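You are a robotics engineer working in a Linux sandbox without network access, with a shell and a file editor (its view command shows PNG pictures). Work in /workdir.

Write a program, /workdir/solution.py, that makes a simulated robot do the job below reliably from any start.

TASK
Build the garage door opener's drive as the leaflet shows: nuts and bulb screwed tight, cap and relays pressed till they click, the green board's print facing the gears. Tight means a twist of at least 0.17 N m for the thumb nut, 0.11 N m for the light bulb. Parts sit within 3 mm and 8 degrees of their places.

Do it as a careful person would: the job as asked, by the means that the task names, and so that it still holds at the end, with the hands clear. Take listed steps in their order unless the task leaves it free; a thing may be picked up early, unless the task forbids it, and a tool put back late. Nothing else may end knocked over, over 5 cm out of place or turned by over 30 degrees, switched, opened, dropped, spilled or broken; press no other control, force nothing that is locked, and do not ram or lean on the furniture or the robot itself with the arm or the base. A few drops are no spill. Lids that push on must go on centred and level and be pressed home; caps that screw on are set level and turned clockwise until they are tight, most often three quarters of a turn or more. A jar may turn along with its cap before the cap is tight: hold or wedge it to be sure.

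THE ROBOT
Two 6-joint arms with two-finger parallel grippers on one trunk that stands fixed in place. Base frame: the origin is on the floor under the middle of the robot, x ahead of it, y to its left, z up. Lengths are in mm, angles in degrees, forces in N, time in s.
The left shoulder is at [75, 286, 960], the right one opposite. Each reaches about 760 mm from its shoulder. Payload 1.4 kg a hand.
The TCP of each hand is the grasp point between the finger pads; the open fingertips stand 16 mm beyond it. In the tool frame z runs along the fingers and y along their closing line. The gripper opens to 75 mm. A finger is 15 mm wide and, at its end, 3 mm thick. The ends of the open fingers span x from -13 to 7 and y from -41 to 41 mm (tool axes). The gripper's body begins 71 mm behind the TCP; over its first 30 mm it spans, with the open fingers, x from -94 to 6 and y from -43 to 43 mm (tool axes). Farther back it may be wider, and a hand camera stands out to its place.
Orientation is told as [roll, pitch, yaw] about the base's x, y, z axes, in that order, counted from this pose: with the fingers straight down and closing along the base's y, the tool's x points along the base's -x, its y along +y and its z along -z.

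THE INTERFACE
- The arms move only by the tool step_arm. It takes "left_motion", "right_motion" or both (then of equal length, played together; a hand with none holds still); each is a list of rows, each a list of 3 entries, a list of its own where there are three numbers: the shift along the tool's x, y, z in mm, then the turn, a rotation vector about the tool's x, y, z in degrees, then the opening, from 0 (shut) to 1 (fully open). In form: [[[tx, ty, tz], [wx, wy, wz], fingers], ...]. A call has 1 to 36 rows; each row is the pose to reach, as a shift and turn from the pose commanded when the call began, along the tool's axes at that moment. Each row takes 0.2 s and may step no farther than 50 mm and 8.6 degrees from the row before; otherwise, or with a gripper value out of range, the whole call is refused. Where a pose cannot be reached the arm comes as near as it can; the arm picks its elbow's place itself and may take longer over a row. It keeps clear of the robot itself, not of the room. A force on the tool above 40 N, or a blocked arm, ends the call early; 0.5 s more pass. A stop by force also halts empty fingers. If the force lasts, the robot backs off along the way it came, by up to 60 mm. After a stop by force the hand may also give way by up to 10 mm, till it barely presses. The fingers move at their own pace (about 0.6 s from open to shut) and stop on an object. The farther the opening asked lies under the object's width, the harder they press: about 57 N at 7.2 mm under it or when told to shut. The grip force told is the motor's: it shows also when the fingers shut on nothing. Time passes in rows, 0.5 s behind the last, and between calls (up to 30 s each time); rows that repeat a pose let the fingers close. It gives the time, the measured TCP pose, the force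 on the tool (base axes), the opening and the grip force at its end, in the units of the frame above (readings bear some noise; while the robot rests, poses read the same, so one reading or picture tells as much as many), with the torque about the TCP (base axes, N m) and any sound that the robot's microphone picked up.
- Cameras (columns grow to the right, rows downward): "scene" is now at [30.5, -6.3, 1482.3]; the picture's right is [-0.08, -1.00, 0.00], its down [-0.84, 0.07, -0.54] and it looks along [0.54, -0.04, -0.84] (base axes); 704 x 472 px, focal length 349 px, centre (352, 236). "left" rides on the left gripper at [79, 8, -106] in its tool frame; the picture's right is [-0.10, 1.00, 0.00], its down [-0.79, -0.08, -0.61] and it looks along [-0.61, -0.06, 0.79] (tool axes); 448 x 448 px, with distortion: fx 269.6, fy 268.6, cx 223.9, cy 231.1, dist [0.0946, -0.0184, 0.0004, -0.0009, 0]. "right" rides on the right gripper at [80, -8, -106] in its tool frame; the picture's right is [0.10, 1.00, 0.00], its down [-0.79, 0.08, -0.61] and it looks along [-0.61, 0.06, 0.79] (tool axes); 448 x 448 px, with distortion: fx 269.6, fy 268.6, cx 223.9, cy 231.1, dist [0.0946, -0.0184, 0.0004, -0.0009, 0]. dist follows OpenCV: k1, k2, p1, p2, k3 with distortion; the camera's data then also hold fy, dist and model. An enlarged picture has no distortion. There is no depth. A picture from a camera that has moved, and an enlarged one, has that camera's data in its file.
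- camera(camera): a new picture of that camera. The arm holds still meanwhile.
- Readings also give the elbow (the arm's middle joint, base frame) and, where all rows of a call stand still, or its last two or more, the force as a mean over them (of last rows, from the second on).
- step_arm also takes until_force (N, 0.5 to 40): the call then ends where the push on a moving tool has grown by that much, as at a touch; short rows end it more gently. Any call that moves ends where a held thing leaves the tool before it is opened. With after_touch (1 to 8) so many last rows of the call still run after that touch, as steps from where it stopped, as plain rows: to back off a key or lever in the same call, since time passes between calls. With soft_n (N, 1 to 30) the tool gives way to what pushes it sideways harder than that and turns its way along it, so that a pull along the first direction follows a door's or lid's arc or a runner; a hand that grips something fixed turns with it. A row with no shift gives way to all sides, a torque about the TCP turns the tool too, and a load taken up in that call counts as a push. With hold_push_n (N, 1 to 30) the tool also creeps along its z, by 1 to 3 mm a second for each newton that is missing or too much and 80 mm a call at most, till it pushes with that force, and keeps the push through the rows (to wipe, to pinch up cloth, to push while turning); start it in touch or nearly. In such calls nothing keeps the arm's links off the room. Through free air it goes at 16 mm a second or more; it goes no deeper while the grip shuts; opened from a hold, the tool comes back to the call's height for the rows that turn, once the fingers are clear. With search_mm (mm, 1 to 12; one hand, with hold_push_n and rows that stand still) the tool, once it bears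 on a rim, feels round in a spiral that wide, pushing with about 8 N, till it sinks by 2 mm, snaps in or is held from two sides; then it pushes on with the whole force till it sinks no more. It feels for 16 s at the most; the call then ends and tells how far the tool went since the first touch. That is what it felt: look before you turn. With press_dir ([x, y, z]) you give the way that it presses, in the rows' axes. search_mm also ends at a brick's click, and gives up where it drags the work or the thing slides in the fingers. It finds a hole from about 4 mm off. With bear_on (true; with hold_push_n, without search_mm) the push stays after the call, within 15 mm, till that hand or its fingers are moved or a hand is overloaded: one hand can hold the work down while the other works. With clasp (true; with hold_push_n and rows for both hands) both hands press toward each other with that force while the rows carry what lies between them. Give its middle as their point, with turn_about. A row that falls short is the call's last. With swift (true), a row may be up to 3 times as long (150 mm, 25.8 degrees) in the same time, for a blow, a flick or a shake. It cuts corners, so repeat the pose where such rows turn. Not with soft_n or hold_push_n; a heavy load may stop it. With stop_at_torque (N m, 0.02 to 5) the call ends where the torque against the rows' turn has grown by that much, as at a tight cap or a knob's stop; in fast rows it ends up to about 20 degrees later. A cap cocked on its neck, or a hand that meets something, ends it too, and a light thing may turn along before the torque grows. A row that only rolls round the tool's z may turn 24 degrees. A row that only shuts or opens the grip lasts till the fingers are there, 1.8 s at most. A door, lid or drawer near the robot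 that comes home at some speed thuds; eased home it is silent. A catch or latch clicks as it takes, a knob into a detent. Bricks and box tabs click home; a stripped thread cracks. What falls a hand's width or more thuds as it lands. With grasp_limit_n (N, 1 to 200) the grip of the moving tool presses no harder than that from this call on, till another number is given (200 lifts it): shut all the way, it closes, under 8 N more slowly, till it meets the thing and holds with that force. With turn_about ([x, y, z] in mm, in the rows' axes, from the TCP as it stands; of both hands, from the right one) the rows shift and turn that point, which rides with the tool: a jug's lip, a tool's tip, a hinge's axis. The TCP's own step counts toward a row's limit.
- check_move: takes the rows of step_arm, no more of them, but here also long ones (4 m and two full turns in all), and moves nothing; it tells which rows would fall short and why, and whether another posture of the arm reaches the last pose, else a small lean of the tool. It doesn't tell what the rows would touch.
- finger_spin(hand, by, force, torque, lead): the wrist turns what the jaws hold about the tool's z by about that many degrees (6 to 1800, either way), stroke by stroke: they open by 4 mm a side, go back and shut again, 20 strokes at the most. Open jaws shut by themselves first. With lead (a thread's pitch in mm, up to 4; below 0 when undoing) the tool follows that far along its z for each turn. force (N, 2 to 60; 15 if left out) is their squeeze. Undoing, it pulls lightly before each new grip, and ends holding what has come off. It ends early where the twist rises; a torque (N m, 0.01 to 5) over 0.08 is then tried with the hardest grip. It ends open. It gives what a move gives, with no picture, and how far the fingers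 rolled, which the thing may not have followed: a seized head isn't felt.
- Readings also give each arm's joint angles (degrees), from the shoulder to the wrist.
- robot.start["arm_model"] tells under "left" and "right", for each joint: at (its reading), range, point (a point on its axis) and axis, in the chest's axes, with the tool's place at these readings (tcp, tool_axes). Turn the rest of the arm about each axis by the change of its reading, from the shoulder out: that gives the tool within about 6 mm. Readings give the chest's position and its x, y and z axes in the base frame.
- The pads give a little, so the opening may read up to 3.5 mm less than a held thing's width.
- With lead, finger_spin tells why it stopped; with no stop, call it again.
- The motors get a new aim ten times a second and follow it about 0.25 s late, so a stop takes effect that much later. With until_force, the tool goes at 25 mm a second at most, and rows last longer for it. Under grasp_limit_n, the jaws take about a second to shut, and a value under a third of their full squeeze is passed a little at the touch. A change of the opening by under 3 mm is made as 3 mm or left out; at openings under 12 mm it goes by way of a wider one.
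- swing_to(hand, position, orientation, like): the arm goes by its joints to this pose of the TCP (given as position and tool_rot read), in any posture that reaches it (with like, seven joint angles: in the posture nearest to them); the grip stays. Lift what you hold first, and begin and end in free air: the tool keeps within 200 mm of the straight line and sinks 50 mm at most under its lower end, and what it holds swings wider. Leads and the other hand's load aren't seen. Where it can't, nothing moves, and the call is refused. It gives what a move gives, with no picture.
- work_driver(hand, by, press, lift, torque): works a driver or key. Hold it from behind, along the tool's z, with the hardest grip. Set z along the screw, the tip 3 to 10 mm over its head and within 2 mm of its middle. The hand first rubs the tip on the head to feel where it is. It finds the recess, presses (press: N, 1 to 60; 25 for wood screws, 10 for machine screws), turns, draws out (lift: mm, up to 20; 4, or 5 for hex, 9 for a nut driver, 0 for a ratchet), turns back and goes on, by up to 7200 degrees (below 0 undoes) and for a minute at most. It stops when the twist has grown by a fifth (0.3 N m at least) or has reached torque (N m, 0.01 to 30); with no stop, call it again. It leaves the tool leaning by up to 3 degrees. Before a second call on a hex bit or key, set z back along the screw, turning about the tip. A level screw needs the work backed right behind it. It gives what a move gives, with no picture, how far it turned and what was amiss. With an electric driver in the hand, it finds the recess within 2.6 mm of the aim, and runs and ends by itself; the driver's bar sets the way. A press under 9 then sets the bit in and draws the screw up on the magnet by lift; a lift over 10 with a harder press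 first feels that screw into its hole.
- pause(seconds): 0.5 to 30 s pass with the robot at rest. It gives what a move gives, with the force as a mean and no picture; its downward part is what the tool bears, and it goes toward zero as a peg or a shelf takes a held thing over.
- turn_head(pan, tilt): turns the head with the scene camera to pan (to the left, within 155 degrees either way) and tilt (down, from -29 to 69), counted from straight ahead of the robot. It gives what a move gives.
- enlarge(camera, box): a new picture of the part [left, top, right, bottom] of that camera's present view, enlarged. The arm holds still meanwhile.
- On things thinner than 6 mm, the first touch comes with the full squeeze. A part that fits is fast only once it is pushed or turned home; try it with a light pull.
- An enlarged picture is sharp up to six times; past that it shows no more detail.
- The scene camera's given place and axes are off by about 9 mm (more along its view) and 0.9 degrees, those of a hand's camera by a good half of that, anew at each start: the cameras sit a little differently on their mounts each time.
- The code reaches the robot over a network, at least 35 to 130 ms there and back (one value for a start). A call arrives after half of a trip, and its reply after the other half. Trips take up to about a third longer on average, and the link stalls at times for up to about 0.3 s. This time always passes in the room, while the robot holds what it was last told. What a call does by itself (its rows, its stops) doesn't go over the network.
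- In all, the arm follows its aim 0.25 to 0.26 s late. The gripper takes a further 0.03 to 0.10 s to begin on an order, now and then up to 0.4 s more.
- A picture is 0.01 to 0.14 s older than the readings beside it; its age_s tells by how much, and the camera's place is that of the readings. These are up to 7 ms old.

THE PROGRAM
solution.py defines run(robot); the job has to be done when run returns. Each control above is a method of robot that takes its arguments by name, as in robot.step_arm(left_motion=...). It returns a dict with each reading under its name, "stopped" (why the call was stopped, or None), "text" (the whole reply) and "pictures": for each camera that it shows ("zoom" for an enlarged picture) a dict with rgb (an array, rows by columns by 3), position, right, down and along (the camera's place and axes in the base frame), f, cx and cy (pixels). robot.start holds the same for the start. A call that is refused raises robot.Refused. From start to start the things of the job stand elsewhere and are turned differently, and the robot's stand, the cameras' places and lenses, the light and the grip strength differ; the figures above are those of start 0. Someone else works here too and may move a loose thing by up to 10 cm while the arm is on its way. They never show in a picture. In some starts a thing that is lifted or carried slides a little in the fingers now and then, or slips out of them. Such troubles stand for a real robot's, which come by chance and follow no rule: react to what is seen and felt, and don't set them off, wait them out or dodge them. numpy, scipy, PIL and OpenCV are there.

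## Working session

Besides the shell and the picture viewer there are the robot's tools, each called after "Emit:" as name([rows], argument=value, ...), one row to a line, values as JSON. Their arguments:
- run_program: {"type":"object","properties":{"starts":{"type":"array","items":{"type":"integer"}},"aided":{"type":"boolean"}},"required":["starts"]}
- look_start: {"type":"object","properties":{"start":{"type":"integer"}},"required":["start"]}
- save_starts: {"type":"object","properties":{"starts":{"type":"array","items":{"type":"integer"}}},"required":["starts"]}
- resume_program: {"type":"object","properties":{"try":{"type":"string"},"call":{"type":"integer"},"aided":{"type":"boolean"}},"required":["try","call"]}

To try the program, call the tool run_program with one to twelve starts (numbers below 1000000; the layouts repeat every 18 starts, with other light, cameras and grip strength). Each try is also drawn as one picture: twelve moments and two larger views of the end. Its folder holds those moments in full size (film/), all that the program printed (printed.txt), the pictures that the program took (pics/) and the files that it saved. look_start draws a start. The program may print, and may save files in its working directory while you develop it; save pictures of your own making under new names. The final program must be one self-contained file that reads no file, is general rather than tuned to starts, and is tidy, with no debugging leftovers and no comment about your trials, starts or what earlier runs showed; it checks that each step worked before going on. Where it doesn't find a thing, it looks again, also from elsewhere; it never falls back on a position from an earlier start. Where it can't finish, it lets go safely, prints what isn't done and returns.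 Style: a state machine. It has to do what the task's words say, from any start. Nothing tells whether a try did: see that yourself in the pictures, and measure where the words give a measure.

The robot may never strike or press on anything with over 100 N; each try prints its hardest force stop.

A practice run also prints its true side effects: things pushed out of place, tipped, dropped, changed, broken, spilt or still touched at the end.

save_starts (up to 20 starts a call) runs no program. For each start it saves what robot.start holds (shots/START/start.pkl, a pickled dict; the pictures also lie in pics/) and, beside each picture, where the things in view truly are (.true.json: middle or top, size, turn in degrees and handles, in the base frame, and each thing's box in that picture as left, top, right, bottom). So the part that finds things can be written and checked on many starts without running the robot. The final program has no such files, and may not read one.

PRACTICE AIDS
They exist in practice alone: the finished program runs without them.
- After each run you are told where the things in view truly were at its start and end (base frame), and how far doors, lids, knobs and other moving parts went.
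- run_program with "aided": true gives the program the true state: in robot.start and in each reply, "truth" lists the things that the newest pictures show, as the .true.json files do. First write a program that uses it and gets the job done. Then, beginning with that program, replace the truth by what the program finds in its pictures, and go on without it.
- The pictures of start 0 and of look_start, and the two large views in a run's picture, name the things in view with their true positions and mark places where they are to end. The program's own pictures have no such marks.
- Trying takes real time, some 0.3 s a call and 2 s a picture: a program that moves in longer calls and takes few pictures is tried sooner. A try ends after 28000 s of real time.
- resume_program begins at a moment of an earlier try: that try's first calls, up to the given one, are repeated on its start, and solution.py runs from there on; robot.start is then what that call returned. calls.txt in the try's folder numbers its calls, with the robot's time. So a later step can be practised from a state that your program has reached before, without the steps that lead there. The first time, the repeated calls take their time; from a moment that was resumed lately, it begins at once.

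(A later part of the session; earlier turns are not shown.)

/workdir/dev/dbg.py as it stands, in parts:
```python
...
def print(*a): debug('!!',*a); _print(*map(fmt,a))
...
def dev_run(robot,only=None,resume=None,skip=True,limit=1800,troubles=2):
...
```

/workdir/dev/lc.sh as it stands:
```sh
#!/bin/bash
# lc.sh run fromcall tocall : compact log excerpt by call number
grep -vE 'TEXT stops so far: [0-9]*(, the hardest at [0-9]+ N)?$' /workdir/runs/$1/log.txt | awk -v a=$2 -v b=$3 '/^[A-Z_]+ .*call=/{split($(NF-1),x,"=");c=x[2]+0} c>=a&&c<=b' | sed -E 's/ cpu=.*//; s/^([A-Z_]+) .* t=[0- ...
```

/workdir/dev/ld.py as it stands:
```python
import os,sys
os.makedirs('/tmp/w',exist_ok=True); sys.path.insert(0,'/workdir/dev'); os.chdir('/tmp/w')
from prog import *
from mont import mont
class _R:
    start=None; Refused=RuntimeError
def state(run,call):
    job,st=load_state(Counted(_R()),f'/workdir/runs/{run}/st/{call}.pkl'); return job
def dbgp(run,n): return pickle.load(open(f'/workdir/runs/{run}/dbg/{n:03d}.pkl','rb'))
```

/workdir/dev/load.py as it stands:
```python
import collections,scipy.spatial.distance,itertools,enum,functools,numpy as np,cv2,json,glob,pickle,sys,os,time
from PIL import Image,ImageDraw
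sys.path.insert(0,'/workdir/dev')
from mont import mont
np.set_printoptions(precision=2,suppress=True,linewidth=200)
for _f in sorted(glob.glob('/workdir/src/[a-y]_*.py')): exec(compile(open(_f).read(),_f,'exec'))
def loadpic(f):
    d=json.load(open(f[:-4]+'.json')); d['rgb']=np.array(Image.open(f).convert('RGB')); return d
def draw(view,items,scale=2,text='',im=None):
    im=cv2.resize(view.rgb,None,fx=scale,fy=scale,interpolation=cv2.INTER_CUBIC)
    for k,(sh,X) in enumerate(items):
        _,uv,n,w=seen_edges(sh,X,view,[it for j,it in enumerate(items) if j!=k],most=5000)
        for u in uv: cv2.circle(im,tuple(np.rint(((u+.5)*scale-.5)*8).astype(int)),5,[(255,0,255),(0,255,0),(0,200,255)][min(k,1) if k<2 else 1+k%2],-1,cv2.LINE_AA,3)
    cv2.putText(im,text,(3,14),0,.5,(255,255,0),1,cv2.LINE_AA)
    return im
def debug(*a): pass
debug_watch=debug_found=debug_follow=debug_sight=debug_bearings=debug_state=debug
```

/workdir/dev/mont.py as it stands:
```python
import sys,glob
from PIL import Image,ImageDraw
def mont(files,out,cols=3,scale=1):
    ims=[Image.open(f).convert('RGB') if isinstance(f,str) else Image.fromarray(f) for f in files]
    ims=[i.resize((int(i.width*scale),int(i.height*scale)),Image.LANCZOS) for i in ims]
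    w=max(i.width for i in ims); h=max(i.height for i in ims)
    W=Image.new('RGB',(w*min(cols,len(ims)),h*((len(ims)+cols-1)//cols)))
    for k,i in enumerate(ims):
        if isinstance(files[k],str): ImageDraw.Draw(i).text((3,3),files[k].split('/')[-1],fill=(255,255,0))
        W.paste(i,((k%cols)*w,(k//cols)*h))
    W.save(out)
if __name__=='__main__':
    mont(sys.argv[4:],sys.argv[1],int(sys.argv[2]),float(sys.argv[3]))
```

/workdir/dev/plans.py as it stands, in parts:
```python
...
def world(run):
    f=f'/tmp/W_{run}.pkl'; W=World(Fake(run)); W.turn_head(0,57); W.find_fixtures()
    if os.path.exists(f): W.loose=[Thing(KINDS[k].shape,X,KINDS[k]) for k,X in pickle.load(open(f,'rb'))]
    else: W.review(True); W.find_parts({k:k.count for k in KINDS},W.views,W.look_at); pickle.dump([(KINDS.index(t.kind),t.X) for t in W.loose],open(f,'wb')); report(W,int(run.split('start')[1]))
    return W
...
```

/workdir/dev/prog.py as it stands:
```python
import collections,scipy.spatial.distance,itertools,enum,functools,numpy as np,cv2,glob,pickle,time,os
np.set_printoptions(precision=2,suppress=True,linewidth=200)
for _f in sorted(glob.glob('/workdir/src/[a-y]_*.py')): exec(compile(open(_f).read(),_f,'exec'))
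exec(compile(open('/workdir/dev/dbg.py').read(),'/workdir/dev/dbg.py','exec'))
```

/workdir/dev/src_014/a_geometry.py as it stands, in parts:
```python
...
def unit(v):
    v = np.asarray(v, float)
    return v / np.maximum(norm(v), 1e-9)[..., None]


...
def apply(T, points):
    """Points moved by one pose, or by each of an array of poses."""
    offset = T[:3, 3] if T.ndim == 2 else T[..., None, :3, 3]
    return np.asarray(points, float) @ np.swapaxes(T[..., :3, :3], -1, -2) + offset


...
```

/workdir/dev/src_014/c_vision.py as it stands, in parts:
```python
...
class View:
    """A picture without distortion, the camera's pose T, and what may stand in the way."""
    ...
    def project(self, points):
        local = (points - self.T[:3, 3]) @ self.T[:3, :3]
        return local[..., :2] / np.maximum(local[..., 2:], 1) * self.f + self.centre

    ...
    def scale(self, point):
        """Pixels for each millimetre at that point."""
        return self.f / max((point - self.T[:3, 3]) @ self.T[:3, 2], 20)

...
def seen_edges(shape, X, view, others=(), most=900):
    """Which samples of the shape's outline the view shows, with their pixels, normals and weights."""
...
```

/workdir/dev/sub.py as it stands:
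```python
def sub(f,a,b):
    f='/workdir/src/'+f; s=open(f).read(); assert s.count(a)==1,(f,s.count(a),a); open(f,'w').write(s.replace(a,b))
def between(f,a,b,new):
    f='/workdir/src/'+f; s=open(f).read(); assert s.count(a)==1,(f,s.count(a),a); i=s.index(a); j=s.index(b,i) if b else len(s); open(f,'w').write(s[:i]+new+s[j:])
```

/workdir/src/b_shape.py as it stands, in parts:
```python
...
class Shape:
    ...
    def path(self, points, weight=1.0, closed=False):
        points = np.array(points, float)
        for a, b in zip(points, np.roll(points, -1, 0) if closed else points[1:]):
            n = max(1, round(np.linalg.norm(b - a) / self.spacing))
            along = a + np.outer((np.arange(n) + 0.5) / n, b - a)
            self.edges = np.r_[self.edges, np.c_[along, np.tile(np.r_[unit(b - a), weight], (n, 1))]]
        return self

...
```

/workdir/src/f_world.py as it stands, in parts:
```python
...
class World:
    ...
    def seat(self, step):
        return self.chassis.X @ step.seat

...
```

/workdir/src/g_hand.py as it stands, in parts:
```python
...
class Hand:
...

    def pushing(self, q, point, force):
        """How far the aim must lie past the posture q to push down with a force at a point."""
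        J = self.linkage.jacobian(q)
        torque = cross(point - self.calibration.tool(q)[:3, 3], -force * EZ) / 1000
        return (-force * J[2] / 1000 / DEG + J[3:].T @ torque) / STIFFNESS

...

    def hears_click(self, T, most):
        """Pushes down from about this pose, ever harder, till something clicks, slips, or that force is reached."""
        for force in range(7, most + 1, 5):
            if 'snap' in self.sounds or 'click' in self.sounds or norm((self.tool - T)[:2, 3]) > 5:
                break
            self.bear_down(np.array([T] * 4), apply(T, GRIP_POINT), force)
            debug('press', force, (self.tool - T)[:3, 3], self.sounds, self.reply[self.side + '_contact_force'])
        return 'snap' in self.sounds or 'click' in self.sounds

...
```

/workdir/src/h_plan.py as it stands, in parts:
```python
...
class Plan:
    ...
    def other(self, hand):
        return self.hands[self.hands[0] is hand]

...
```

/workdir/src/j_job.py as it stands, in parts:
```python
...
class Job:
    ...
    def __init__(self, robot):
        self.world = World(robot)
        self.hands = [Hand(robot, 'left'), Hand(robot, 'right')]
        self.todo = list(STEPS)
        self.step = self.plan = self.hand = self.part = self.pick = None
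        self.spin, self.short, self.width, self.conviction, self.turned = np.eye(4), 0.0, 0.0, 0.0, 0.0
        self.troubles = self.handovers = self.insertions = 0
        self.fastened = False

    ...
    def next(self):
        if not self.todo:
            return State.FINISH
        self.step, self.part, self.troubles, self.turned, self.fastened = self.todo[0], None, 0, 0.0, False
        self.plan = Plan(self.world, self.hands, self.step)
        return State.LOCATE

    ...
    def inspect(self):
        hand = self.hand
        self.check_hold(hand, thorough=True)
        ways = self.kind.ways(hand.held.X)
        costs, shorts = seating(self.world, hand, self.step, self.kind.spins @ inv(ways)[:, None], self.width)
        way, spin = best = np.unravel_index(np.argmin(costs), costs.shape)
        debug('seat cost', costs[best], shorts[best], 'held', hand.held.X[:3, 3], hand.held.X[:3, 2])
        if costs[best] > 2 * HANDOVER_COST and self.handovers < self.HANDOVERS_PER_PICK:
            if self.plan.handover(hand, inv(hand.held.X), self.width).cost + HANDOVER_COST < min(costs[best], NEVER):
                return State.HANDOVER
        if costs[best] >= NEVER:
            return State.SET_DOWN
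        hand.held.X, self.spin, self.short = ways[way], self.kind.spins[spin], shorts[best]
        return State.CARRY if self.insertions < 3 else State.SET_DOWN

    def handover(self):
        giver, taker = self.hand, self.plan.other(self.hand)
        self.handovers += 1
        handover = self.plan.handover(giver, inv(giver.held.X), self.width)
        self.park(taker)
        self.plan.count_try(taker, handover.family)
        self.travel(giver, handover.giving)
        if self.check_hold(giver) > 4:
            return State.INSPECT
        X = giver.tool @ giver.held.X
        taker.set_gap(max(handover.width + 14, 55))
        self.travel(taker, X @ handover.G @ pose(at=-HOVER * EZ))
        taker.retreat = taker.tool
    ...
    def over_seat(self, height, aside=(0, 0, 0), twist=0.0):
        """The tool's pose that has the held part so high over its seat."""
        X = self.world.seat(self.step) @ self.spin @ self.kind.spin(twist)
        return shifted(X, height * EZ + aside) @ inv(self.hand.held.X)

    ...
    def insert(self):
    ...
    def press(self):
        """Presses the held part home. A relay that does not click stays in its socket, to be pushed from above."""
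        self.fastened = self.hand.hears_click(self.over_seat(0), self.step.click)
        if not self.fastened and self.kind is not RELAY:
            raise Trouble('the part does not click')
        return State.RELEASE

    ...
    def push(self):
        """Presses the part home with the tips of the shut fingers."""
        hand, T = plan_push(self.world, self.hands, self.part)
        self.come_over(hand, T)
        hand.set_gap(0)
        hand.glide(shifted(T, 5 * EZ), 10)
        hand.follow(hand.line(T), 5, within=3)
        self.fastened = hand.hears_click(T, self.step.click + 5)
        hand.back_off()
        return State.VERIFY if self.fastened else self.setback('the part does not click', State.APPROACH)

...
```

```bash
cd /workdir/dev; python - <<'E'
from sub import *
f='j_job.py'
sub(f,'''            if self.plan.handover(hand, inv(hand.held.X), self.width).cost + HANDOVER_COST < min(costs[best], NEVER):
''','''            self.offer = self.plan.handover(hand, inv(hand.held.X), self.width)
            if self.offer.cost + HANDOVER_COST < min(costs[best], NEVER):
''')
sub(f,'''        giver, taker = self.hand, self.plan.other(self.hand)
        self.handovers += 1
        handover = self.plan.handover(giver, inv(giver.held.X), self.width)
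''','''        giver, taker, handover = self.hand, self.plan.other(self.hand), self.offer
        self.handovers += 1
''')
sub(f,"self.part = self.pick = None","self.part = self.pick = self.offer = None")
sub(f,"        self.step, self.part, self.troubles, self.turned, self.fastened = self.todo[0], None, 0, 0.0, False\n",
"        self.step, self.part, self.spin = self.todo[0], None, np.eye(4)\n        self.troubles, self.turned, self.fastened = 0, 0.0, False\n")
sub(f,"self.hand.hears_click(self.over_seat(0), self.step.click)","self.hand.hears_click(self.over_seat(0), self.world.seat(self.step)[:3, 3], self.step.click)")
sub(f,"hand.hears_click(T, self.step.click + 5)","hand.hears_click(T, self.part.middle, self.step.click + 5)")
sub('g_hand.py',"def hears_click(self, T, most):","def hears_click(self, T, point, most):")
sub('g_hand.py','''"""Pushes down from about this pose, ever harder, till something clicks, slips, or that force is reached."""''','''"""Pushes down at a point from about this pose, ever harder, till something clicks or slips, or up to a force."""''')
sub('g_hand.py',"apply(T, GRIP_POINT), force)","point, force)")
E
cat > /workdir/dev/stub.py <<'E'
import sys,os,glob
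sys.path.insert(0,'/workdir/dev')
from prog import *
def run(robot):
    s=int(os.getcwd().split('start')[-1].split('_')[0]); resume=None; only=None
    if robot.start['clock']>1:
        for d in sorted(glob.glob(f'/workdir/runs/*_start{s}')):
            if not os.path.exists(d+'/calls.txt'): continue
            for l in open(d+'/calls.txt'):
                w=l.split()
                if len(w)>2 and w[0].isdigit() and abs(float(w[1])-robot.start['clock'])<.06 and os.path.exists(f'{d}/st/{w[0]}.pkl') and not resume: resume=f'{d}/st/{w[0]}.pkl'
        print('resume',resume); assert resume
    exec(open('/workdir/dev/opts.py').read(),globals())
    dev_run(robot,resume=resume,**OPTS(s))
E
cat > /workdir/dev/opts.py <<'E'
def OPTS(s): return dict(only=None,limit=3000,troubles=3)
E
cp /workdir/dev/stub.py /workdir/solution.py
```

```text
(no output)
```

Emit:
resume_program(try="014_start30", call=781)

```text
start 30: the program ran to its end; ended at 1810 s after 391 calls; force stops 0; side effects: none; picture: runs/015_start30/film.png
truly, at the start (base frame, mm): opener chassis middle [508.0, -90.0, 788.0], turned -85.0 degrees; flanged bushing middle [554.0, 131.0, 760.0], turned -86.0 degrees; flanged bushing middle [467.0, 240.0, 760.0], turned -108.0 degrees; drive shaft middle [614.0, 287.0, 804.0], turned -90.0 degrees; drive gear middle [398.0, 279.0, 763.0], turned -85.0 degrees; limit gear middle [524.0, 364.0, 751.0], turned -156.0 degrees; long spacer middle [614.0, 215.0, 787.0], turned -90.0 degrees; long spacer middle [614.0, 143.0, 787.0], turned -90.0 degrees; bearing plate middle [530.0, 255.0, 763.0], turned -90.0 degrees; chain sprocket middle [439.0, -450.0, 760.0], turned 175.0 degrees; start capacitor middle [695.0, -376.0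, 775.0], turned -62.0 degrees; logic board middle [610.0, -355.0, 780.0], turned -90.0 degrees; thumb nut middle [548.0, -453.0, 759.0], turned -135.0 degrees; thumb nut middle [561.0, -404.0, 759.0], turned 134.0 degrees; shaft cap middle [451.0, -273.0, 759.0], turned -139.0 degrees; motor relay middle [452.0, -318.0, 762.0], turned -94.0 degrees
truly, at the end (base frame, mm): opener chassis middle [508.0, -90.0, 788.0], turned -85.0 degrees; flanged bushing middle [499.0, -45.0, 761.0], turned -131.0 degrees; flanged bushing middle [499.0, -46.0, 818.0], turned -90.0 degrees; drive shaft middle [499.0, -45.0, 801.0], turned -141.0 degrees; drive gear middle [499.0, -45.0, 794.0], turned -11.0 degrees; limit gear middle [453.0, -50.0, 791.0], turned 153.0 degrees; long spacer middle [495.0, -2.0, 782.0], turned -129.0 degrees; long spacer middle [504.0, -89.0, 782.0], turned -54.0 degrees; bearing plate middle [499.0, -45.0, 819.0], turned -85.0 degrees; chain sprocket middle [499.0, -46.0, 835.0], turned 178.0 degrees; start capacitor middle [459.0, -121.0, 782.0], turned -117.0 degrees; thumb nut middle [503.0, -89.0, 829.0], turned -172.0 degrees; thumb nut middle [495.0, -2.0, 829.0], turned 128.0 degrees; shaft cap middle [499.0, -45.0, 851.0], turned -148.0 degrees; motor relay middle [463.0, -166.0, 771.0], turned -85.0 degrees; motor relay middle [466.0, -200.0, 771.0], turned -85.0 degrees
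resume /workdir/runs/014_start30/st/781.pkl
late at bulb
failed: ['board'] troubles: 4
```

```bash
cd /workdir; dev/lc.sh 015_start30 0 2000 | cut -c1-900 | head -70
```

```text
| !! resume /workdir/runs/014_start30/st/781.pkl 
INSPECT@781 | #1 sight r 0.69 289 [0.01 0.04 -0.45] turn 0.30 | mark 0.85 1.00 | seat cost 0.74 0.00 held [20.6 -0.0 48.1] [-0.50 0.00 -0.86] 
CARRY@782 | #2 bearings r 0.69 146 [-0.1 -2.3 1.5] | chassis 0.76 628.90 [0.08 0.55 0.00 0.00 -0.00 -0.16] | #3 watch r 0.89 67 [0.21 0.20 -0.82 -0.29 -0.56 -0.31] | #4 sight r 0.70 288 [0.10 0.04 -0.10] turn 0.10 | mark 0.85 1.00 
INSERT@786 | #5 bearings r 0.65 87 [0.9 -0.0 -1.3] | chassis 0.75 639.20 [0.07 0.56 0.00 0.00 -0.00 -0.16] | #6 watch r 0.92 65 [0.07 -0.17 -0.50 0.33 -0.15 -0.65] | aligned 0 [0.8 0.2 32.3] | lowered 0 [0.2 1.5 24.1] | lag r [-0.0 -0.9 -0.7 1.2 0.3 -0.0] | lowered 0 [0.5 1.7 23.6] | lowered 1 [1.0 0.5 24.3] | lowered 2 [1.3 -0.6 24.0] | lowered 3 [1.3 0.3 23.7] | #7 bearings r 0.70 73 [2.7 -0.5 -4.6] | chassis 0.75 631.80 [0.08 0.55 0.00 0.00 -0.00 -0.16] | #8 watch r 0.87 68 [-0.0 -0.5 -0.8 -1.1 -0.4 -0.5] | #9 sight r 0.60 221 [-0.22 0.01 0.13] turn 0.40 | mark 0.85 1.00 | aligned 1 [-2.2 -1.0 28.4] [-1.4 -0.4 0.0] | lowered 0 [0.6 1.0 23.6] | lowered 1 [0.6 0.8 23.7] | lowered 2 [0.3 -0.1 23.3] | lowered 3 [-0.2 0.0 22.7] | #10 bearings r 0.65 79 [1.5 0.5 -3.0] | chassis 0.76 633.90 [0.07 0.57 0.00 0.00 -0.00 -0.15] | #11 watch r 0.87 70 [0.05 0.71 -0.20 0.57 -0.54 -0.03] | #12 sight
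RECOVER@867 
INSPECT@869 | #25 sight r 0.70 289 [0.18 0.03 -0.12] turn 0.20 | mark 0.85 1.00 | seat cost 0.75 0.00 held [20.6 0.0 48.1] [-0.50 0.00 -0.86] 
CARRY@870 | #26 bearings r 0.73 158 [0.2 0.2 1.0] | chassis 0.75 637.20 [0.08 0.57 0.00 0.00 -0.00 -0.15] | #27 watch r 0.90 68 [0.0 0.3 -1.0 -0.7 -0.8 -0.3] | #28 sight r 0.69 289 [0.06 0.02 -0.18] turn 0.40 | mark 0.85 1.00 
INSERT@874 | #29 bearings r 0.61 90 [0.5 1.6 -0.3] | chassis 0.75 640.50 [0.07 0.57 0.00 0.00 -0.00 -0.15] | #30 watch r 0.88 65 [1.6 -1.0 -0.6 -0.5 -1.0 -0.9] | aligned 0 [-5.3 -0.1 28.1] [-0.6 1.0 0.0] | lowered 0 [-4.5 0.1 15.9] | lowered 0 [-4.0 -0.6 -1.1] 
RELEASE@882 | lag r [0.2 -0.2 1.4 -1.0 0.1 0.0] 
VERIFY@885 | #31 bearings r 0.66 93 [1.7 0.7 -4.6] | #32 sight r 0.13 191 [6.0 -7.4 5.5] turn 2.90 | #33 bearings l 0.72 609 [0.8 1.6 -0.1] | #34 sight l 0.12 233 [3.0 1.6 -4.7] turn 4.70 | #35 bearings r 0.68 281 [-1.1 -1.3 0.6] | #36 sight r 0.14 217 [-0.9 -1.9 0.9] turn 5.00 | !! board: the part is not to be seen in its place 
RECOVER@898 
LOCATE@898 | chassis 0.74 728.20 [0.07 0.56 -0.00 0.00 -0.00 -0.16] | found board [0.41 0.43 0.29 0.00] [414.6 -275.7 725.7] | found board [0.41 0.43 0.40 0.00] [414.3 -275.4 726.1] | found board [0.40 0.43 0.41 0.00] [414.3 -275.4 726.3] | found relay [1.2 0.0] [453.2 -329.5 736.3] | found relay [1.3 0.0] [505.5 -396.9 735.9] | found bulb [1.1 0.0] [630.5 -438.7 725.8] | found capacitor [0.50 0.67 0.32 0.41 0.90 0.89 0.41 0.65 0.92 0.00] [709.9 -379.5 716.1] | !! board: the part is not to be seen 
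RECOVER@912 
LOCATE@912 | chassis 0.74 728.20 [0.07 0.56 -0.00 0.00 -0.00 -0.16] | found board [0.40 0.43 0.29 0.00] [414.6 -275.6 725.7] | found board [0.40 0.43 0.41 0.00] [414.5 -275.2 726.4] | found board [0.41 0.42 0.41 0.00] [414.6 -275.8 725.7] | found relay [1.2 0.0] [453.2 -329.6 736.3] | found relay [1.3 0.0] [505.5 -396.9 735.9] | found bulb [1.1 0.0] [630.3 -438.5 726.0] | found capacitor [0.51 0.67 0.32 0.42 0.90 0.89 0.40 0.60 0.92 0.00] [710.0 -379.6 716.0] | !! board: the part is not to be seen 
FINISH@925 | !! not done: board, capacitor, first relay, second relay, bulb 
NEXT@925 
LOCATE@925 | chassis 0.74 728.20 [0.07 0.56 -0.00 0.00 -0.00 -0.16] 
STUDY@928 | #37 sight r 0.64 232 [0.19 0.79 -0.93] turn 0.20 | mark 0.50 1.00 
APPROACH@931 | #38 sight r 0.65 161 [-0.0 -3.6 0.5] turn 1.80 | pick right 3.33 lean 50 width 35 49 seat 2.04 tilt 1.59 [709.7 -380.7 750.6] | #39 sight r 0.64 232 [-0.86 -0.47 0.67] turn 0.30 
GRASP@937 | reached [-0.10 0.46 -0.43] | closed 34.00 35 [1.2 0.4 0.2] | lag r [-0.1 0.5 1.0 -0.3 -0.0 -0.2] 
INSPECT@943 | #40 sight r 0.67 223 [-0.80 -0.62 -0.26] turn 0.70 | mark 0.20 1.00 | seat cost 1.99 0.00 held [35.7 -0.4 39.4] [-0.76 0.00 -0.65] 
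CARRY@944 | #41 bearings r 0.71 498 [0.6 -1.6 1.4] | #42 sight r 0.71 225 [0.10 0.09 -0.15] turn 0.10 | mark 0.20 1.00 
INSERT@947 | lag r [0.0 -0.0 0.1 0.7 1.1 -0.0] | #43 bearings r 0.68 436 [0.08 -0.59 -0.05] | aligned 0 [-2.9 -1.2 21.6] | lowered 0 [-1.1 -1.5 8.7] | lowered 0 [-1.2 -0.1 0.4] 
RELEASE@954 
VERIFY@957 | #44 bearings r 0.71 502 [0.39 -0.31 -0.85] | #45 sight r 0.70 157 [0.6 -1.1 0.1] turn 1.20 | mark 0.43 1.00 | verify 0.70 [-0.00 -0.91 0.67] [0.6 0.7 1.2] 
NEXT@960 
LOCATE@960 | chassis 0.73 686.20 [0.08 0.58 0.00 0.00 -0.00 -0.15] 
STUDY@964 | #46 sight r 0.78 204 [-1.4 0.6 1.2] turn 0.40 | label [2.1 4.1 6.0 10.0] [1.2 1.9] | mark -0.71 1.00 
APPROACH@967 | #47 sight r 0.68 180 [0.2 -2.1 0.3] turn 0.20 | pick right 13.22 lean -40 width 26 40 seat 2.31 tilt 90.03 [466.1 -323.6 736.8] | #48 sight r 0.70 182 [-0.09 0.22 -0.05] turn 0.00 
GRASP@973 | reached [0.66 0.14 -0.16] | closed 24.80 26 [-0.32 -0.50 0.08] 
INSPECT@978 | #49 sight r 0.79 134 [0.56 0.43 -0.31] turn 1.40 | label [6.2 6.7 6.9 7.2] [1.3 1.3] | mark 1.00 1.00 | seat cost 2.22 0.00 held [-14.8 0.4 27.5] [0.63 -0.02 -0.78] 
CARRY@979 | #50 bearings r 0.61 405 [1.7 -2.3 0.1] | #51 sight r 0.81 136 [-0.21 -0.15 0.58] turn 0.70 | label [7.5 8.8 16.4 17.7] [0.7 1.2] | mark 1.00 1.00 
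INSERT@982 | #52 bearings r 0.64 455 [-0.35 -0.06 0.13] | aligned 0 [0.6 -0.3 10.9] | lowered 0 [3.1 1.2 7.1] | lowered 1 [-0.3 -1.2 2.9] 
PRESS@988 | press 7 [0.1 -1.8 1.8]  [-1.3, -0.1, 4.7] | press 12 [-0.1 -1.6 0.2]  [-2.2, 0.3, 10.0] | TEXT heard: snap | press 17 [0.1 -1.9 -1.9] heard: snap [-0.8, 0.2, 14.9] 
RELEASE@991 
VERIFY@994 | #53 bearings r 0.64 524 [-0.5 -0.0 -1.0] | #54 sight r 0.70 187 [-0.2 -0.0 3.7] turn 1.70 | label [8.0 8.5 10.4 11.4] [1.1 1.1] | mark 1.00 1.00 | verify 0.70 [-0.1 -0.6 3.5] [0.2 3.5 1.7] | #55 bearings r 0.64 580 [0.3 -1.3 1.1] | #56 sight r 0.71 171 [-0.28 -0.21 0.88] turn 0.10 | label [3.1 4.5 16.6 33.1] [0.54 0.46] | mark 0.76 1.00 | verify 0.71 [0.21 -0.08 0.62] [0.24 0.62 0.09] 
NEXT@1001 
LOCATE@1001 | chassis 0.71 666.60 [0.06 0.56 0.00 0.00 -0.00 -0.16] 
STUDY@1005 | #57 sight r 0.85 195 [-1.1 1.2 1.3] turn 0.00 | label [2.6 2.9 5.8 8.7] [1.4 1.5] | mark 0.62 1.00 
APPROACH@1008 | #58 sight r 0.79 185 [-0.35 0.65 0.72] turn 0.00 | pick right 13.13 lean -50 width 26 40 seat 3.50 tilt 90.14 [502.6 -381.1 736.8] | #59 sight r 0.74 182 [-0.5 -2.3 -0.4] turn 0.20 
GRASP@1014 | reached [0.49 0.51 -0.15] | closed 25.20 26 [-0.14 0.58 0.53] 
INSPECT@1019 | #60 sight r 0.66 157 [-0.21 -0.59 -0.06] turn 0.30 | label [4.3 7.7 7.8 15.9] [1.7 1.4] | mark 0.97 1.00 | seat cost 3.52 0.00 held [-18.3 -0.4 23.7] [0.76 0.01 -0.64] 
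CARRY@1020 | lag r [0.0 -0.8 1.2 -1.2 -0.3 -0.2] | #61 bearings r 0.65 436 [0.2 1.7 0.7] | #62 sight r 0.77 157 [-0.08 -0.05 0.28] turn 0.30 | label [6.7 7.8 16.5 17.7] [0.54 0.79] | mark 0.97 1.00 
INSERT@1023 | #63 bearings r 0.63 439 [-0.26 0.45 -0.31] | aligned 0 [-0.3 0.1 9.7] | lag r [0.1 -0.7 -0.2 1.1 -0.1 0.0] | lowered 0 [0.7 -0.8 4.6] | lowered 1 [-1.0 0.4 3.5] | lowered 2 [-0.9 0.3 3.0] 
PRESS@1028 | press 7 [-0.3 0.0 2.7]  [0.4, 0.3, 6.4] | press 12 [-0.5 -1.3 1.0]  [-1.2, 1.9, 11.5] | press 17 [-0.54 -0.96 -0.97]  [-2.6, 1.7, 15.8] | press 22 [-0.6 -1.6 -2.3]  [-3.3, 3.0, 22.4] | press 27 [-1.7 -1.7 -3.8]  [0.3, 1.3, 27.1] 
RELEASE@1033 
VERIFY@1037 | #64 bearings r 0.62 485 [-0.0 -1.2 -0.4] | #65 sight r 0.73 179 [-0.1 -0.7 3.2] turn 0.40 | label [4.3 7.2 8.3 12.5] [0.84 0.92] | mark 0.98 1.00 | verify 0.73 [0.4 -0.1 1.6] [0.3 1.6 0.4] 
PUSH@1040 | #66 bearings r 0.67 264 [0.9 -2.3 0.4] | press 7 [-1.8 -0.9 -2.5]  [-1.6, 0.6, 5.3] | press 12 [-1.9 -1.1 -3.4]  [1.1, 0.2, 11.3] | TEXT heard: snap | press 17 [-2.4 -1.1 -5.4] heard: snap [-0.4, -0.6, 15.5] 
VERIFY@1050 | #67 bearings r 0.65 274 [0.29 -0.55 -0.57] | #68 sight r 0.58 180 [0.3 2.4 3.2] turn 3.40 | label [5.3 6.1 9.8 22.4] [0.8 1.1] | mark 0.88 1.00 | verify 0.58 [-1.5 0.2 1.1] [0.8 1.1 3.4] 
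NEXT@1053 
LOCATE@1053 | chassis 0.69 647.80 [0.05 0.57 -0.00 0.00 -0.00 -0.16] 
STUDY@1057 | #69 sight r 0.68 131 [-1.1 1.7 2.0] turn 0.70 
APPROACH@1060 | #70 sight r 0.67 131 [-0.5 -2.9 1.1] turn 0.50 | pick right 2.13 lean 40 width 45.00 59.00 seat 1.31 tilt 0.37 [629.8 -439.3 765.2] | #71 sight r 0.61 122 [-0.1 0.4 -1.5] turn 0.90 
GRASP@1066 | reached [0.3 -1.6 0.7] | closed 43.60 45.00 [0.6 -1.6 0.9] 
INSPECT@1071 | #72 sight r 0.68 140 [-0.13 0.82 0.80] turn 3.50 | seat cost 1.27 0.00 held [32.1 3.0 48.3] [-0.63 -0.06 -0.77] 
CARRY@1072 | #73 bearings r 0.63 61 [-1.2 -0.4 0.6] | chassis 0.64 533.80 [0.03 0.58 -0.00 -0.00 -0.00 -0.16] | #74 watch r 0.68 20 [-1.7 -0.4 1.5 0.6 0.1 -0.0] | #75 sight r 0.63 132 [0.06 0.01 -0.05] turn 0.00 
INSERT@1076 | #76 bearings r 0.90 7 [1.4 -3.0 5.1] | chassis 0.61 532.80 [0.01 0.58 -0.00 -0.00 -0.00 -0.14] | #77 watch r 0.79 14 [-0.11 -0.78 0.99 -0.42 0.06 0.00] | aligned 0 [0.9 0.7 22.7] | lowered 0 [-0.4 0.3 12.7] | lag r [-0.1 -1.0 -0.2 0.7 -0.2 -0.0] | lowered 0 [1.1 1.1 7.9] 
RELEASE@1084 
VERIFY@1087 | #78 bearings r 0.60 42 [-0.9 -2.7 -0.1] | #79 sight r 0.64 97 [1.2 1.3 1.7] turn 0.10 | #80 bearings l 0.72 419 [0.35 -0.08 0.63] | #81 sight l 0.64 132 [0.1 -0.4 1.5] turn 0.50 | verify 0.64 [-0.1 -0.1 9.7] [0.3 9.7 0.5] 
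SCREW@1095 | screwing left [75.0 30.0] 30.00 9.65 | #82 bearings l 0.74 265 [-0.07 -0.38 0.34] | #83 bearings l 0.66 260 [-0.6 -1.7 -0.1] | stroke 14 [0.09 0.08 0.08] | stroke 14 [0.08 0.03 0.07] | stroke 14 [0.09 0.04 0.04] | stroke 14 [0.11 0.06 0.06] | stroke 14 [0.11 0.08 0.08] | stroke 14 [-0.02 0.13 0.07] | stroke 14 [0.09 0.03 0.06] | stroke 14 [0.07 0.11 0.06] | stroke 14 [0.07 0.08 0.06] | stroke 14 [0.09 0.04 0.08] | LATE 
```

```bash
cd /workdir; grep -E "aligned|lowered|watch" runs/015_start30/log.txt | head -52 | cut -c1-80 | paste - - - | cut -c1-200; cd dev; python mont.py /tmp/m.png 2 1 ../runs/015_start30/dbg/{006,008,030,077}.jpg
```

```text
   #3 watch r 0.89 67 [0.21 0.20 -0.82 -0.29 -0.56 -0.31]	   #6 watch r 0.92 65 [0.07 -0.17 -0.50 0.33 -0.15 -0.65]	   aligned 0 [0.8 0.2 32.3] [0.00 0.00 0.00]
   lowered 0 [0.2 1.5 24.1] entry 25.80	   lowered 0 [0.5 1.7 23.6] entry 25.80	   lowered 1 [1.0 0.5 24.3] entry 25.80
   lowered 2 [1.3 -0.6 24.0] entry 25.80	   lowered 3 [1.3 0.3 23.7] entry 25.80	   #8 watch r 0.87 68 [-0.0 -0.5 -0.8 -1.1 -0.4 -0.5]
   aligned 1 [-2.2 -1.0 28.4] [-1.4 -0.4 0.0]	   lowered 0 [0.6 1.0 23.6] entry 25.80	   lowered 1 [0.6 0.8 23.7] entry 25.80
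   lowered 2 [0.3 -0.1 23.3] entry 25.80	   lowered 3 [-0.2 0.0 22.7] entry 25.80	   #11 watch r 0.87 70 [0.05 0.71 -0.20 0.57 -0.54 -0.03]
   aligned 2 [2.1 -1.0 31.2] [1.5 -0.7 0.0]	   lowered 0 [4.6 -0.6 26.3] entry 25.80	   lowered 1 [4.3 -3.1 26.6] entry 25.80
   lowered 2 [3.1 -1.9 25.6] entry 25.80	   lowered 3 [4.3 -2.1 25.9] entry 25.80	   #14 watch r 0.89 63 [1.2 -1.1 -1.3 -0.5 -0.2 -0.7]
   aligned 3 [-1.0 1.5 28.6] [-0.7 1.8 0.0]	   lowered 0 [3.1 4.3 26.4] entry 25.80	   lowered 1 [3.8 1.4 26.9] entry 25.80
   lowered 2 [0.6 0.2 23.8] entry 25.80	   lowered 0 [0.2 2.1 23.3] entry 25.80	   lowered 1 [0.4 1.7 23.8] entry 25.80
   lowered 2 [-0.4 2.1 23.6] entry 25.80	   lowered 3 [-1.0 3.9 23.4] entry 25.80	   #17 watch r 0.89 76 [-1.5 3.3 -0.2 0.5 -0.5 -0.2]
   aligned 4 [0.7 -1.2 34.4] [-0.8 -2.0 0.0]	   lowered 0 [1.1 0.0 25.4] entry 25.80	   lowered 0 [5.6 -0.6 25.0] entry 25.80
   #20 watch r 0.91 60 [2.9 -3.0 -1.2 -0.1 -0.3 -1.1]	   aligned 5 [0.3 -0.3 29.3] [2.2 1.0 0.0]	   lowered 0 [5.0 2.8 25.9] entry 25.80
   #23 watch r 0.87 68 [-1.2 -0.2 -0.7 0.1 -0.6 -0.0]	   aligned 6 [-2.8 1.0 28.9] [-2.6 0.8 0.0]	   lowered 0 [-0.9 2.0 23.4] entry 25.80
   lowered 1 [0.2 -0.4 23.8] entry 25.80	   lowered 2 [-1.3 1.2 23.8] entry 25.80	   lowered 3 [-0.9 1.3 23.2] entry 25.80
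   #27 watch r 0.90 68 [0.0 0.3 -1.0 -0.7 -0.8 -0.3]	   #30 watch r 0.88 65 [1.6 -1.0 -0.6 -0.5 -1.0 -0.9]	   aligned 0 [-5.3 -0.1 28.1] [-0.6 1.0 0.0]
   lowered 0 [-4.5 0.1 15.9] entry 25.80	   lowered 0 [-4.0 -0.6 -1.1] entry 25.80	   aligned 0 [-2.9 -1.2 21.6] [0.00 0.00 0.00]
   lowered 0 [-1.1 -1.5 8.7] entry 19.00	   lowered 0 [-1.2 -0.1 0.4] entry 19.00	   aligned 0 [0.6 -0.3 10.9] [0.00 0.00 0.00]
   lowered 0 [3.1 1.2 7.1] entry 6.20		
```

View /tmp/m.png

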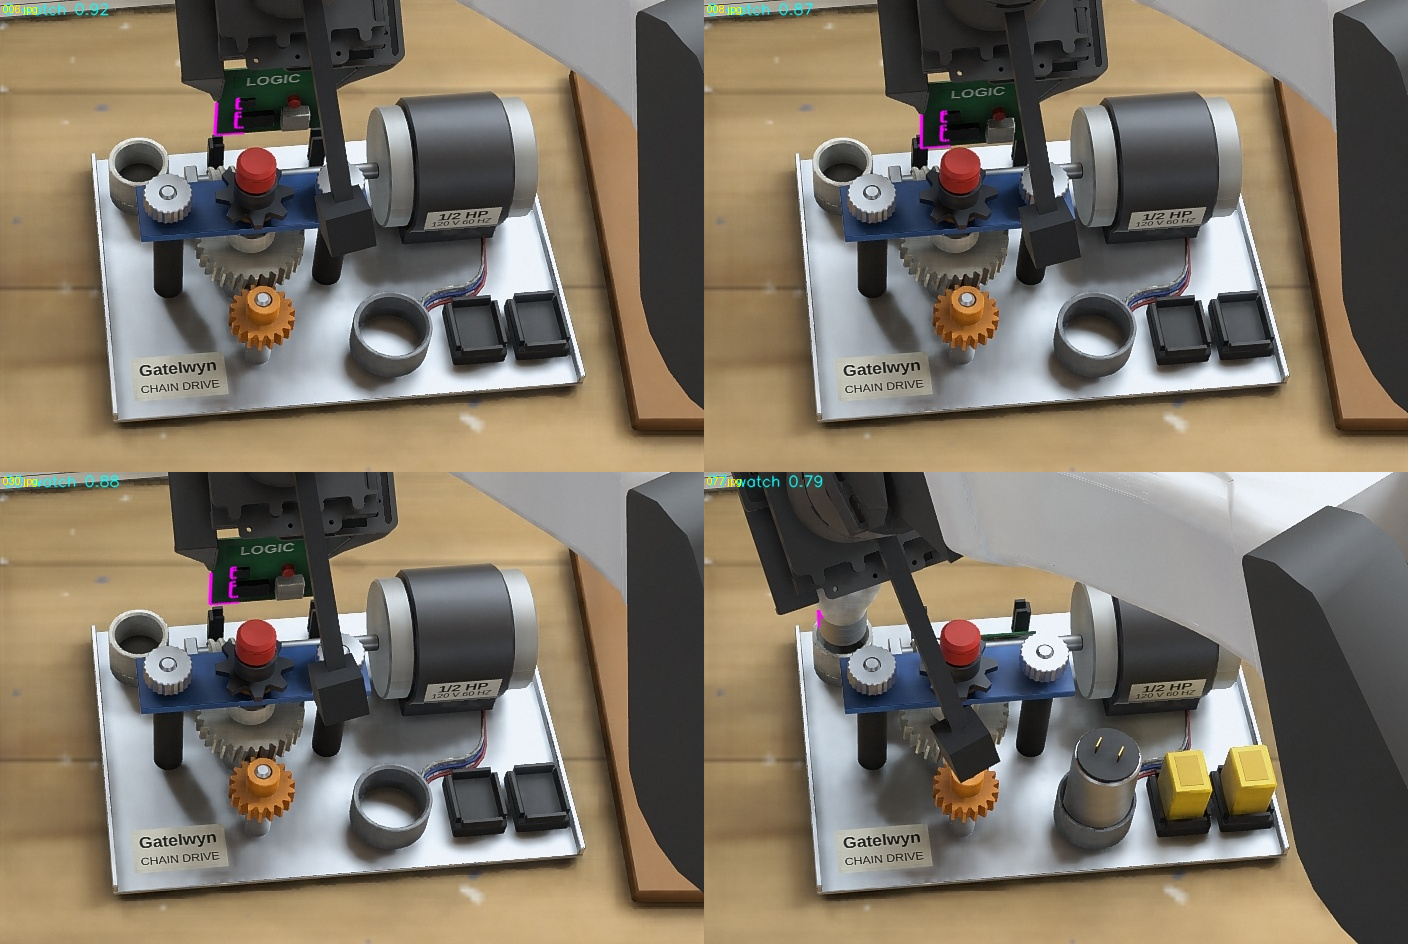

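```bash
cd /workdir/dev; cat > t.py <<'E'
from ld import *
import builtins,json; print=builtins.print
from PIL import Image
run='015_start30'; j=state(run,870); C=j.world.chassis.X
ims=[]
for n in (6,32,34,36,81,3):
    d=dbgp(run,n); f=glob.glob(f'/workdir/runs/{run}/pics/{d["pic"]:03d}_*.png')
    if not f: f=glob.glob(f'/workdir/runs/{run}/pics/{d["pic"]-781:03d}_*.png')
    p=json.load(open(f[0][:-4]+'.json')); p['rgb']=np.array(Image.open(f[0]).convert('RGB')); v=View(p); v.T=d['T']
    for g in GUIDES:
        P=apply(C,[(*g,26)]); uv=v.project(P)[0]; s=v.scale(P[0]); r=14*s
        M=np.array([[350/(2*r),0,-(uv[0]-r)*350/(2*r)],[0,350/(2*r),-(uv[1]-r)*350/(2*r)]])
        im=cv2.warpAffine(v.rgb,M,(350,350),flags=cv2.INTER_CUBIC); im=np.uint8(255*(im/255)**.55)
        cv2.putText(im,f'{n} {s:.1f} '+str(np.round(unit(apply(inv(C),v.T[:3,3])-(*g,26)),1)),(3,14),0,.45,(255,255,0),1); ims.append(im)
cv2.imwrite('/tmp/m.png',np.vstack([np.hstack(ims[i:i+4]) for i in (0,4,8)])[...,::-1])
E
python t.py
```

```text
Traceback (most recent call last):
  File "/workdir/dev/t.py", line 9, in <module>
    p=json.load(open(f[0][:-4]+'.json')); p['rgb']=np.array(Image.open(f[0]).convert('RGB')); v=View(p); v.T=d['T']
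                     ~^^^
IndexError: list index out of range
```

View /tmp/m.png

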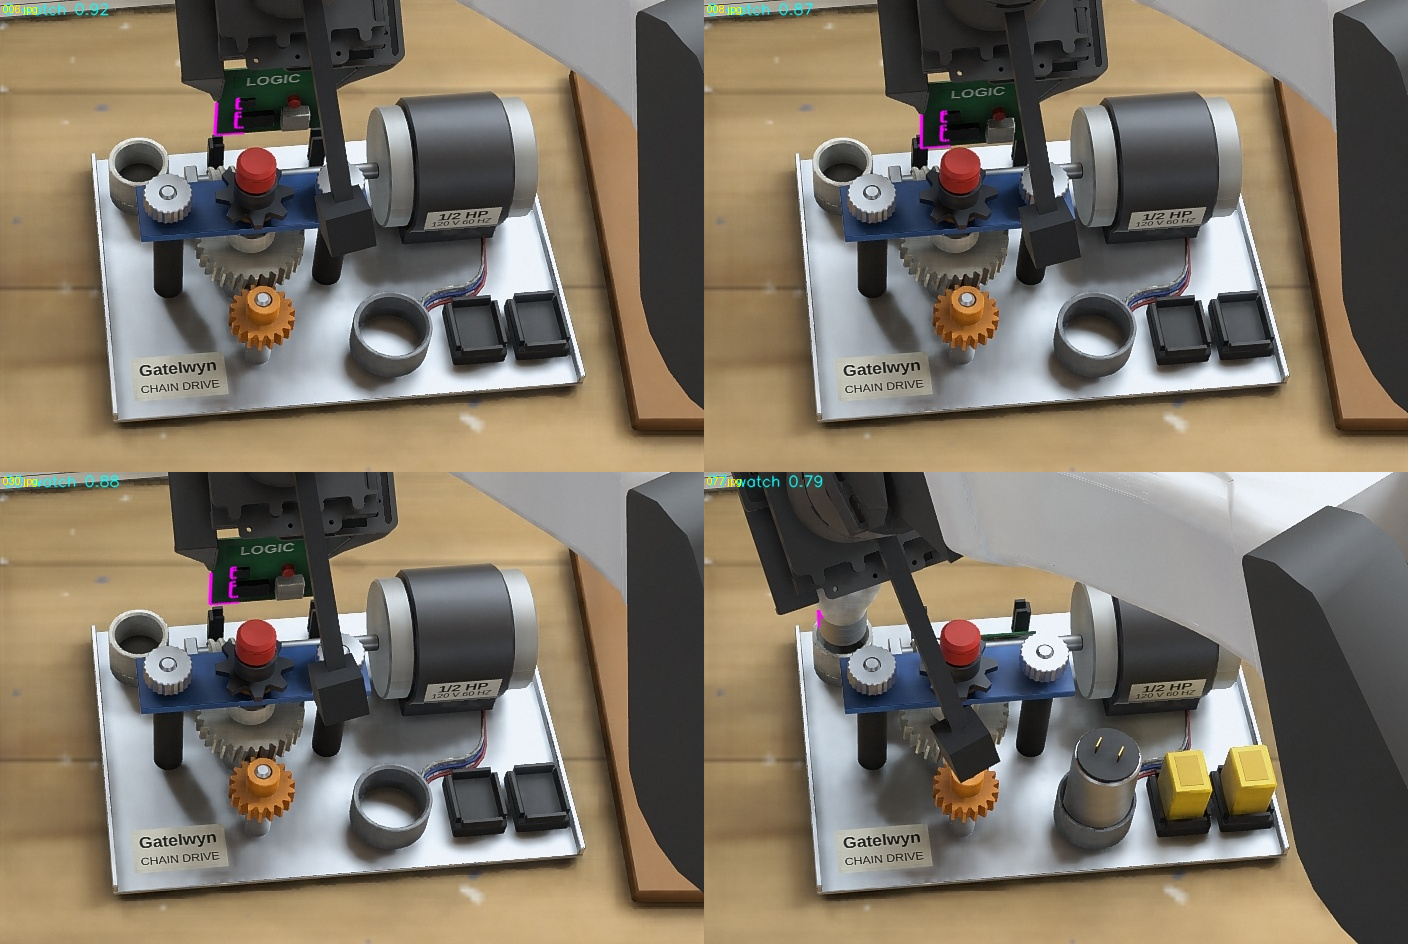

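```bash
cd /workdir; ls runs/015_start30/pics | head -8; ls runs/015_start30/pics | wc -l; head -12 runs/015_start30/calls.txt; cat dev/obs.py | head -30
```

```text
1000_zoom.json
1000_zoom.png
1007_zoom.json
1007_zoom.png
1009_zoom.json
1009_zoom.png
1010_zoom.json
1010_zoom.png
242
1 1.1 s swing_to
2 2.0 s swing_to
3 3.3 s turn_head
4 3.4 s camera
5 3.4 s enlarge
6 3.6 s enlarge
7 4.6 s enlarge
8 4.8 s enlarge
9 5.1 s enlarge
10 5.2 s enlarge
11 5.6 s enlarge
12 5.9 s enlarge
from load import *
def records(run,pred=lambda d:'kind' in d):
    r=f'/workdir/runs/{run}'; calls=[int(l.split()[0]) for l in open(r+'/calls.txt') if 'enlarge' in l]; P=sorted(glob.glob(r+'/pics/*_zoom.png'),key=lambda p:int(os.path.basename(p).split('_')[0]))
    pic=dict(zip(calls[::-1],P[::-1])); out=[]
    for f in sorted(glob.glob(r+'/dbg/*.pkl')):
        d=pickle.load(open(f,'rb'))
        if pred(d): d['f']=f; d['n']=int(os.path.basename(f)[:-4]); d['png']=pic.get(d['pic']); d['run']=run; out.append(d)
    return out
def view_of(d):
    if 'jpg' in d: p=dict(d['cam'],rgb=cv2.imdecode(d['jpg'],1))
    else: p=loadpic(d['png'])
    v=View(p,steady=d.get('steady',False)); v.T=d['T']; return v
KIND={k.name:k for k in KINDS}
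```

```bash
cd /workdir/dev; cat >> ld.py <<'E'
import builtins,json
from PIL import Image
def pic_of(run,n,steady=False):
    r=f'/workdir/runs/{run}'; d=dbgp(run,n); calls=[int(l.split()[0]) for l in open(r+'/calls.txt') if 'enlarge' in l]; P=sorted(glob.glob(r+'/pics/*_zoom.png'),key=lambda p:int(os.path.basename(p).split('_')[0]))
    f=dict(zip(calls[::-1],P[::-1]))[d['pic']]; p=json.load(open(f[:-4]+'.json')); p['rgb']=np.array(Image.open(f).convert('RGB')); v=View(p,steady); v.T=d['T']; return d,v
def crop(v,P,mm,size=350,gamma=1.0,items=()):
    uv=v.project(P[None])[0]; r=mm*v.scale(P); k=size/(2*r)
    M=np.array([[k,0,-(uv[0]-r)*k],[0,k,-(uv[1]-r)*k]]); im=np.uint8(255*(cv2.warpAffine(v.rgb,M,(size,size),flags=cv2.INTER_CUBIC)/255)**gamma)
    for sh,X in items:
        for u in seen_edges(sh,X,v,most=5000)[1]: cv2.circle(im,tuple(np.rint((M@np.r_[u,1])*8).astype(int)),6,(255,0,255),-1,cv2.LINE_AA,3)
    return im
def sheet(ims,cols,f='/tmp/m.png'):
    ims=list(ims)+[0*ims[0]]*(-len(ims)%cols); cv2.imwrite(f,np.vstack([np.hstack(ims[i:i+cols]) for i in range(0,len(ims),cols)])[...,::-1])
def label(im,t): cv2.putText(im,t,(3,14),0,.45,(255,255,0),1); return im
print=builtins.print
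E
cat > t.py <<'E'
from ld import *
run='015_start30'; j=state(run,870); C=j.world.chassis.X; ims=[]
for n in (6,32,34,36):
    d,v=pic_of(run,n)
    for g in GUIDES:
        P=apply(C,(*g,26)); ims.append(label(crop(v,P,13,gamma=.55),f'{n} {v.scale(P):.1f} '+str(np.round(unit(apply(inv(C),v.T[:3,3])-(*g,26)),1))))
sheet(ims,4)
E
python t.py
```

```text
(no output)
```

View /tmp/m.png

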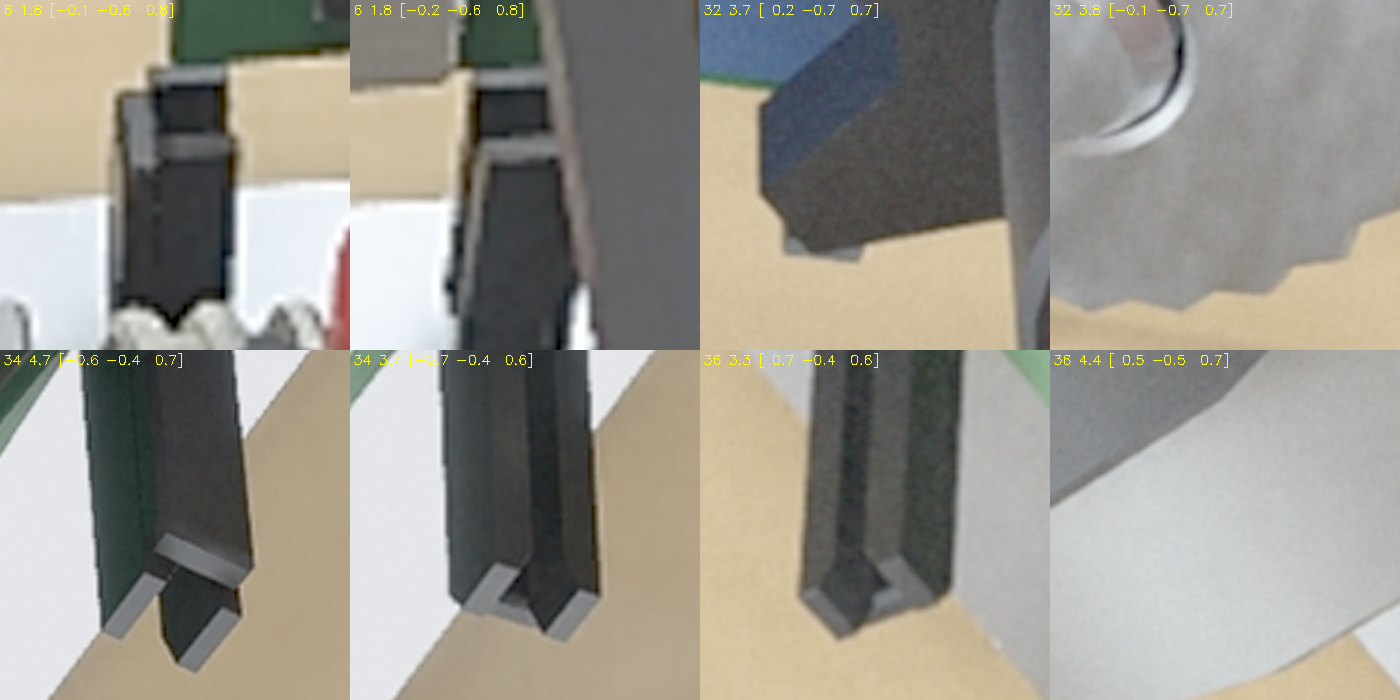

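```bash
cd /workdir; python - <<'E'
import re,glob,collections,numpy as np
np.set_printoptions(precision=1,suppress=True)
A=collections.defaultdict(list); R=[]
for f in sorted(glob.glob('runs/01[45]_start*/log.txt')):
    al=None
    for l in open(f):
        m=re.match(r'([A-Z_]+) (.*) t=',l)
        if m:
            if m[1]=='INSERT': A[m[2].split()[-1]].append(0); nm=m[2].split()[-1]
        m=re.match(r'   aligned (\d) \[(.*)\] \[(.*)\]',l)
        if m: A[nm][-1]+=1; al=(np.array(m[2].split(),float),np.array(m[3].split(),float),int(m[1]))
        m=re.match(r'   lowered 0 \[(.*)\] entry',l)
        if m and al: o=np.array(m[1].split(),float); R.append((*(al[0]-al[1])[:2],*(o-al[1])[:2],al[2])); al=None
for k,v in A.items(): print(k,v)
R=np.array(R)
for nm,s in (('first',R[:,4]==0),('later',R[:,4]>0)): print(nm,s.sum(),'aligned',np.percentile(np.hypot(*R[s,:2].T),(50,75,90,100)),'lowered',np.percentile(np.hypot(*R[s,2:4].T),(50,75,90,100)),'mean',R[s,:4].mean(0),'sd',R[s,:4].std(0))
E
```

```text
bushing [1, 3, 1, 1, 1, 1, 1, 2, 1, 1, 1, 2, 1, 1, 2, 1, 1, 1]
shaft [1, 1, 1, 1, 1, 1, 1, 1]
gear [1, 1, 1, 1, 1, 1, 1, 1, 1, 1, 1, 1, 1, 1, 1, 1]
spacer [1, 1, 1, 1, 1, 2, 1, 1, 1, 1, 1, 1, 2, 1, 1, 1, 1]
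plate [1, 1, 1, 1, 1, 1, 1, 1]
nut [1, 1, 1, 1, 1, 1, 1, 1, 1, 1, 1, 6, 4, 1, 1, 1, 0, 1, 1]
sprocket [1, 1, 1, 1, 1, 1, 1, 1]
cap [1, 1, 2, 4, 1, 1, 1, 1, 1, 1]
board [1, 7, 3, 1, 1, 1, 1, 7, 1, 1, 7, 1]
capacitor [1, 1, 1, 1, 1, 1, 1, 1, 1]
relay [1, 1, 2, 1, 1, 1, 1, 1, 2, 1, 1, 1, 2, 1, 1, 1, 1, 1, 1, 1]
bulb [1, 1, 1, 1, 1, 1, 1, 1]
first 152 aligned [0.7 1.3 2.3 7.2] lowered [1.4 2.2 2.9 6.2] mean [-0.1  0.   0.2 -0.2] sd [1.1 0.9 1.4 1.3]
later 40 aligned [0.7 1.1 2.3 2.9] lowered [2.1 2.9 3.7 4.8] mean [ 0.  -0.1  1.2  0.6] sd [1.  0.7 1.5 1.4]
```

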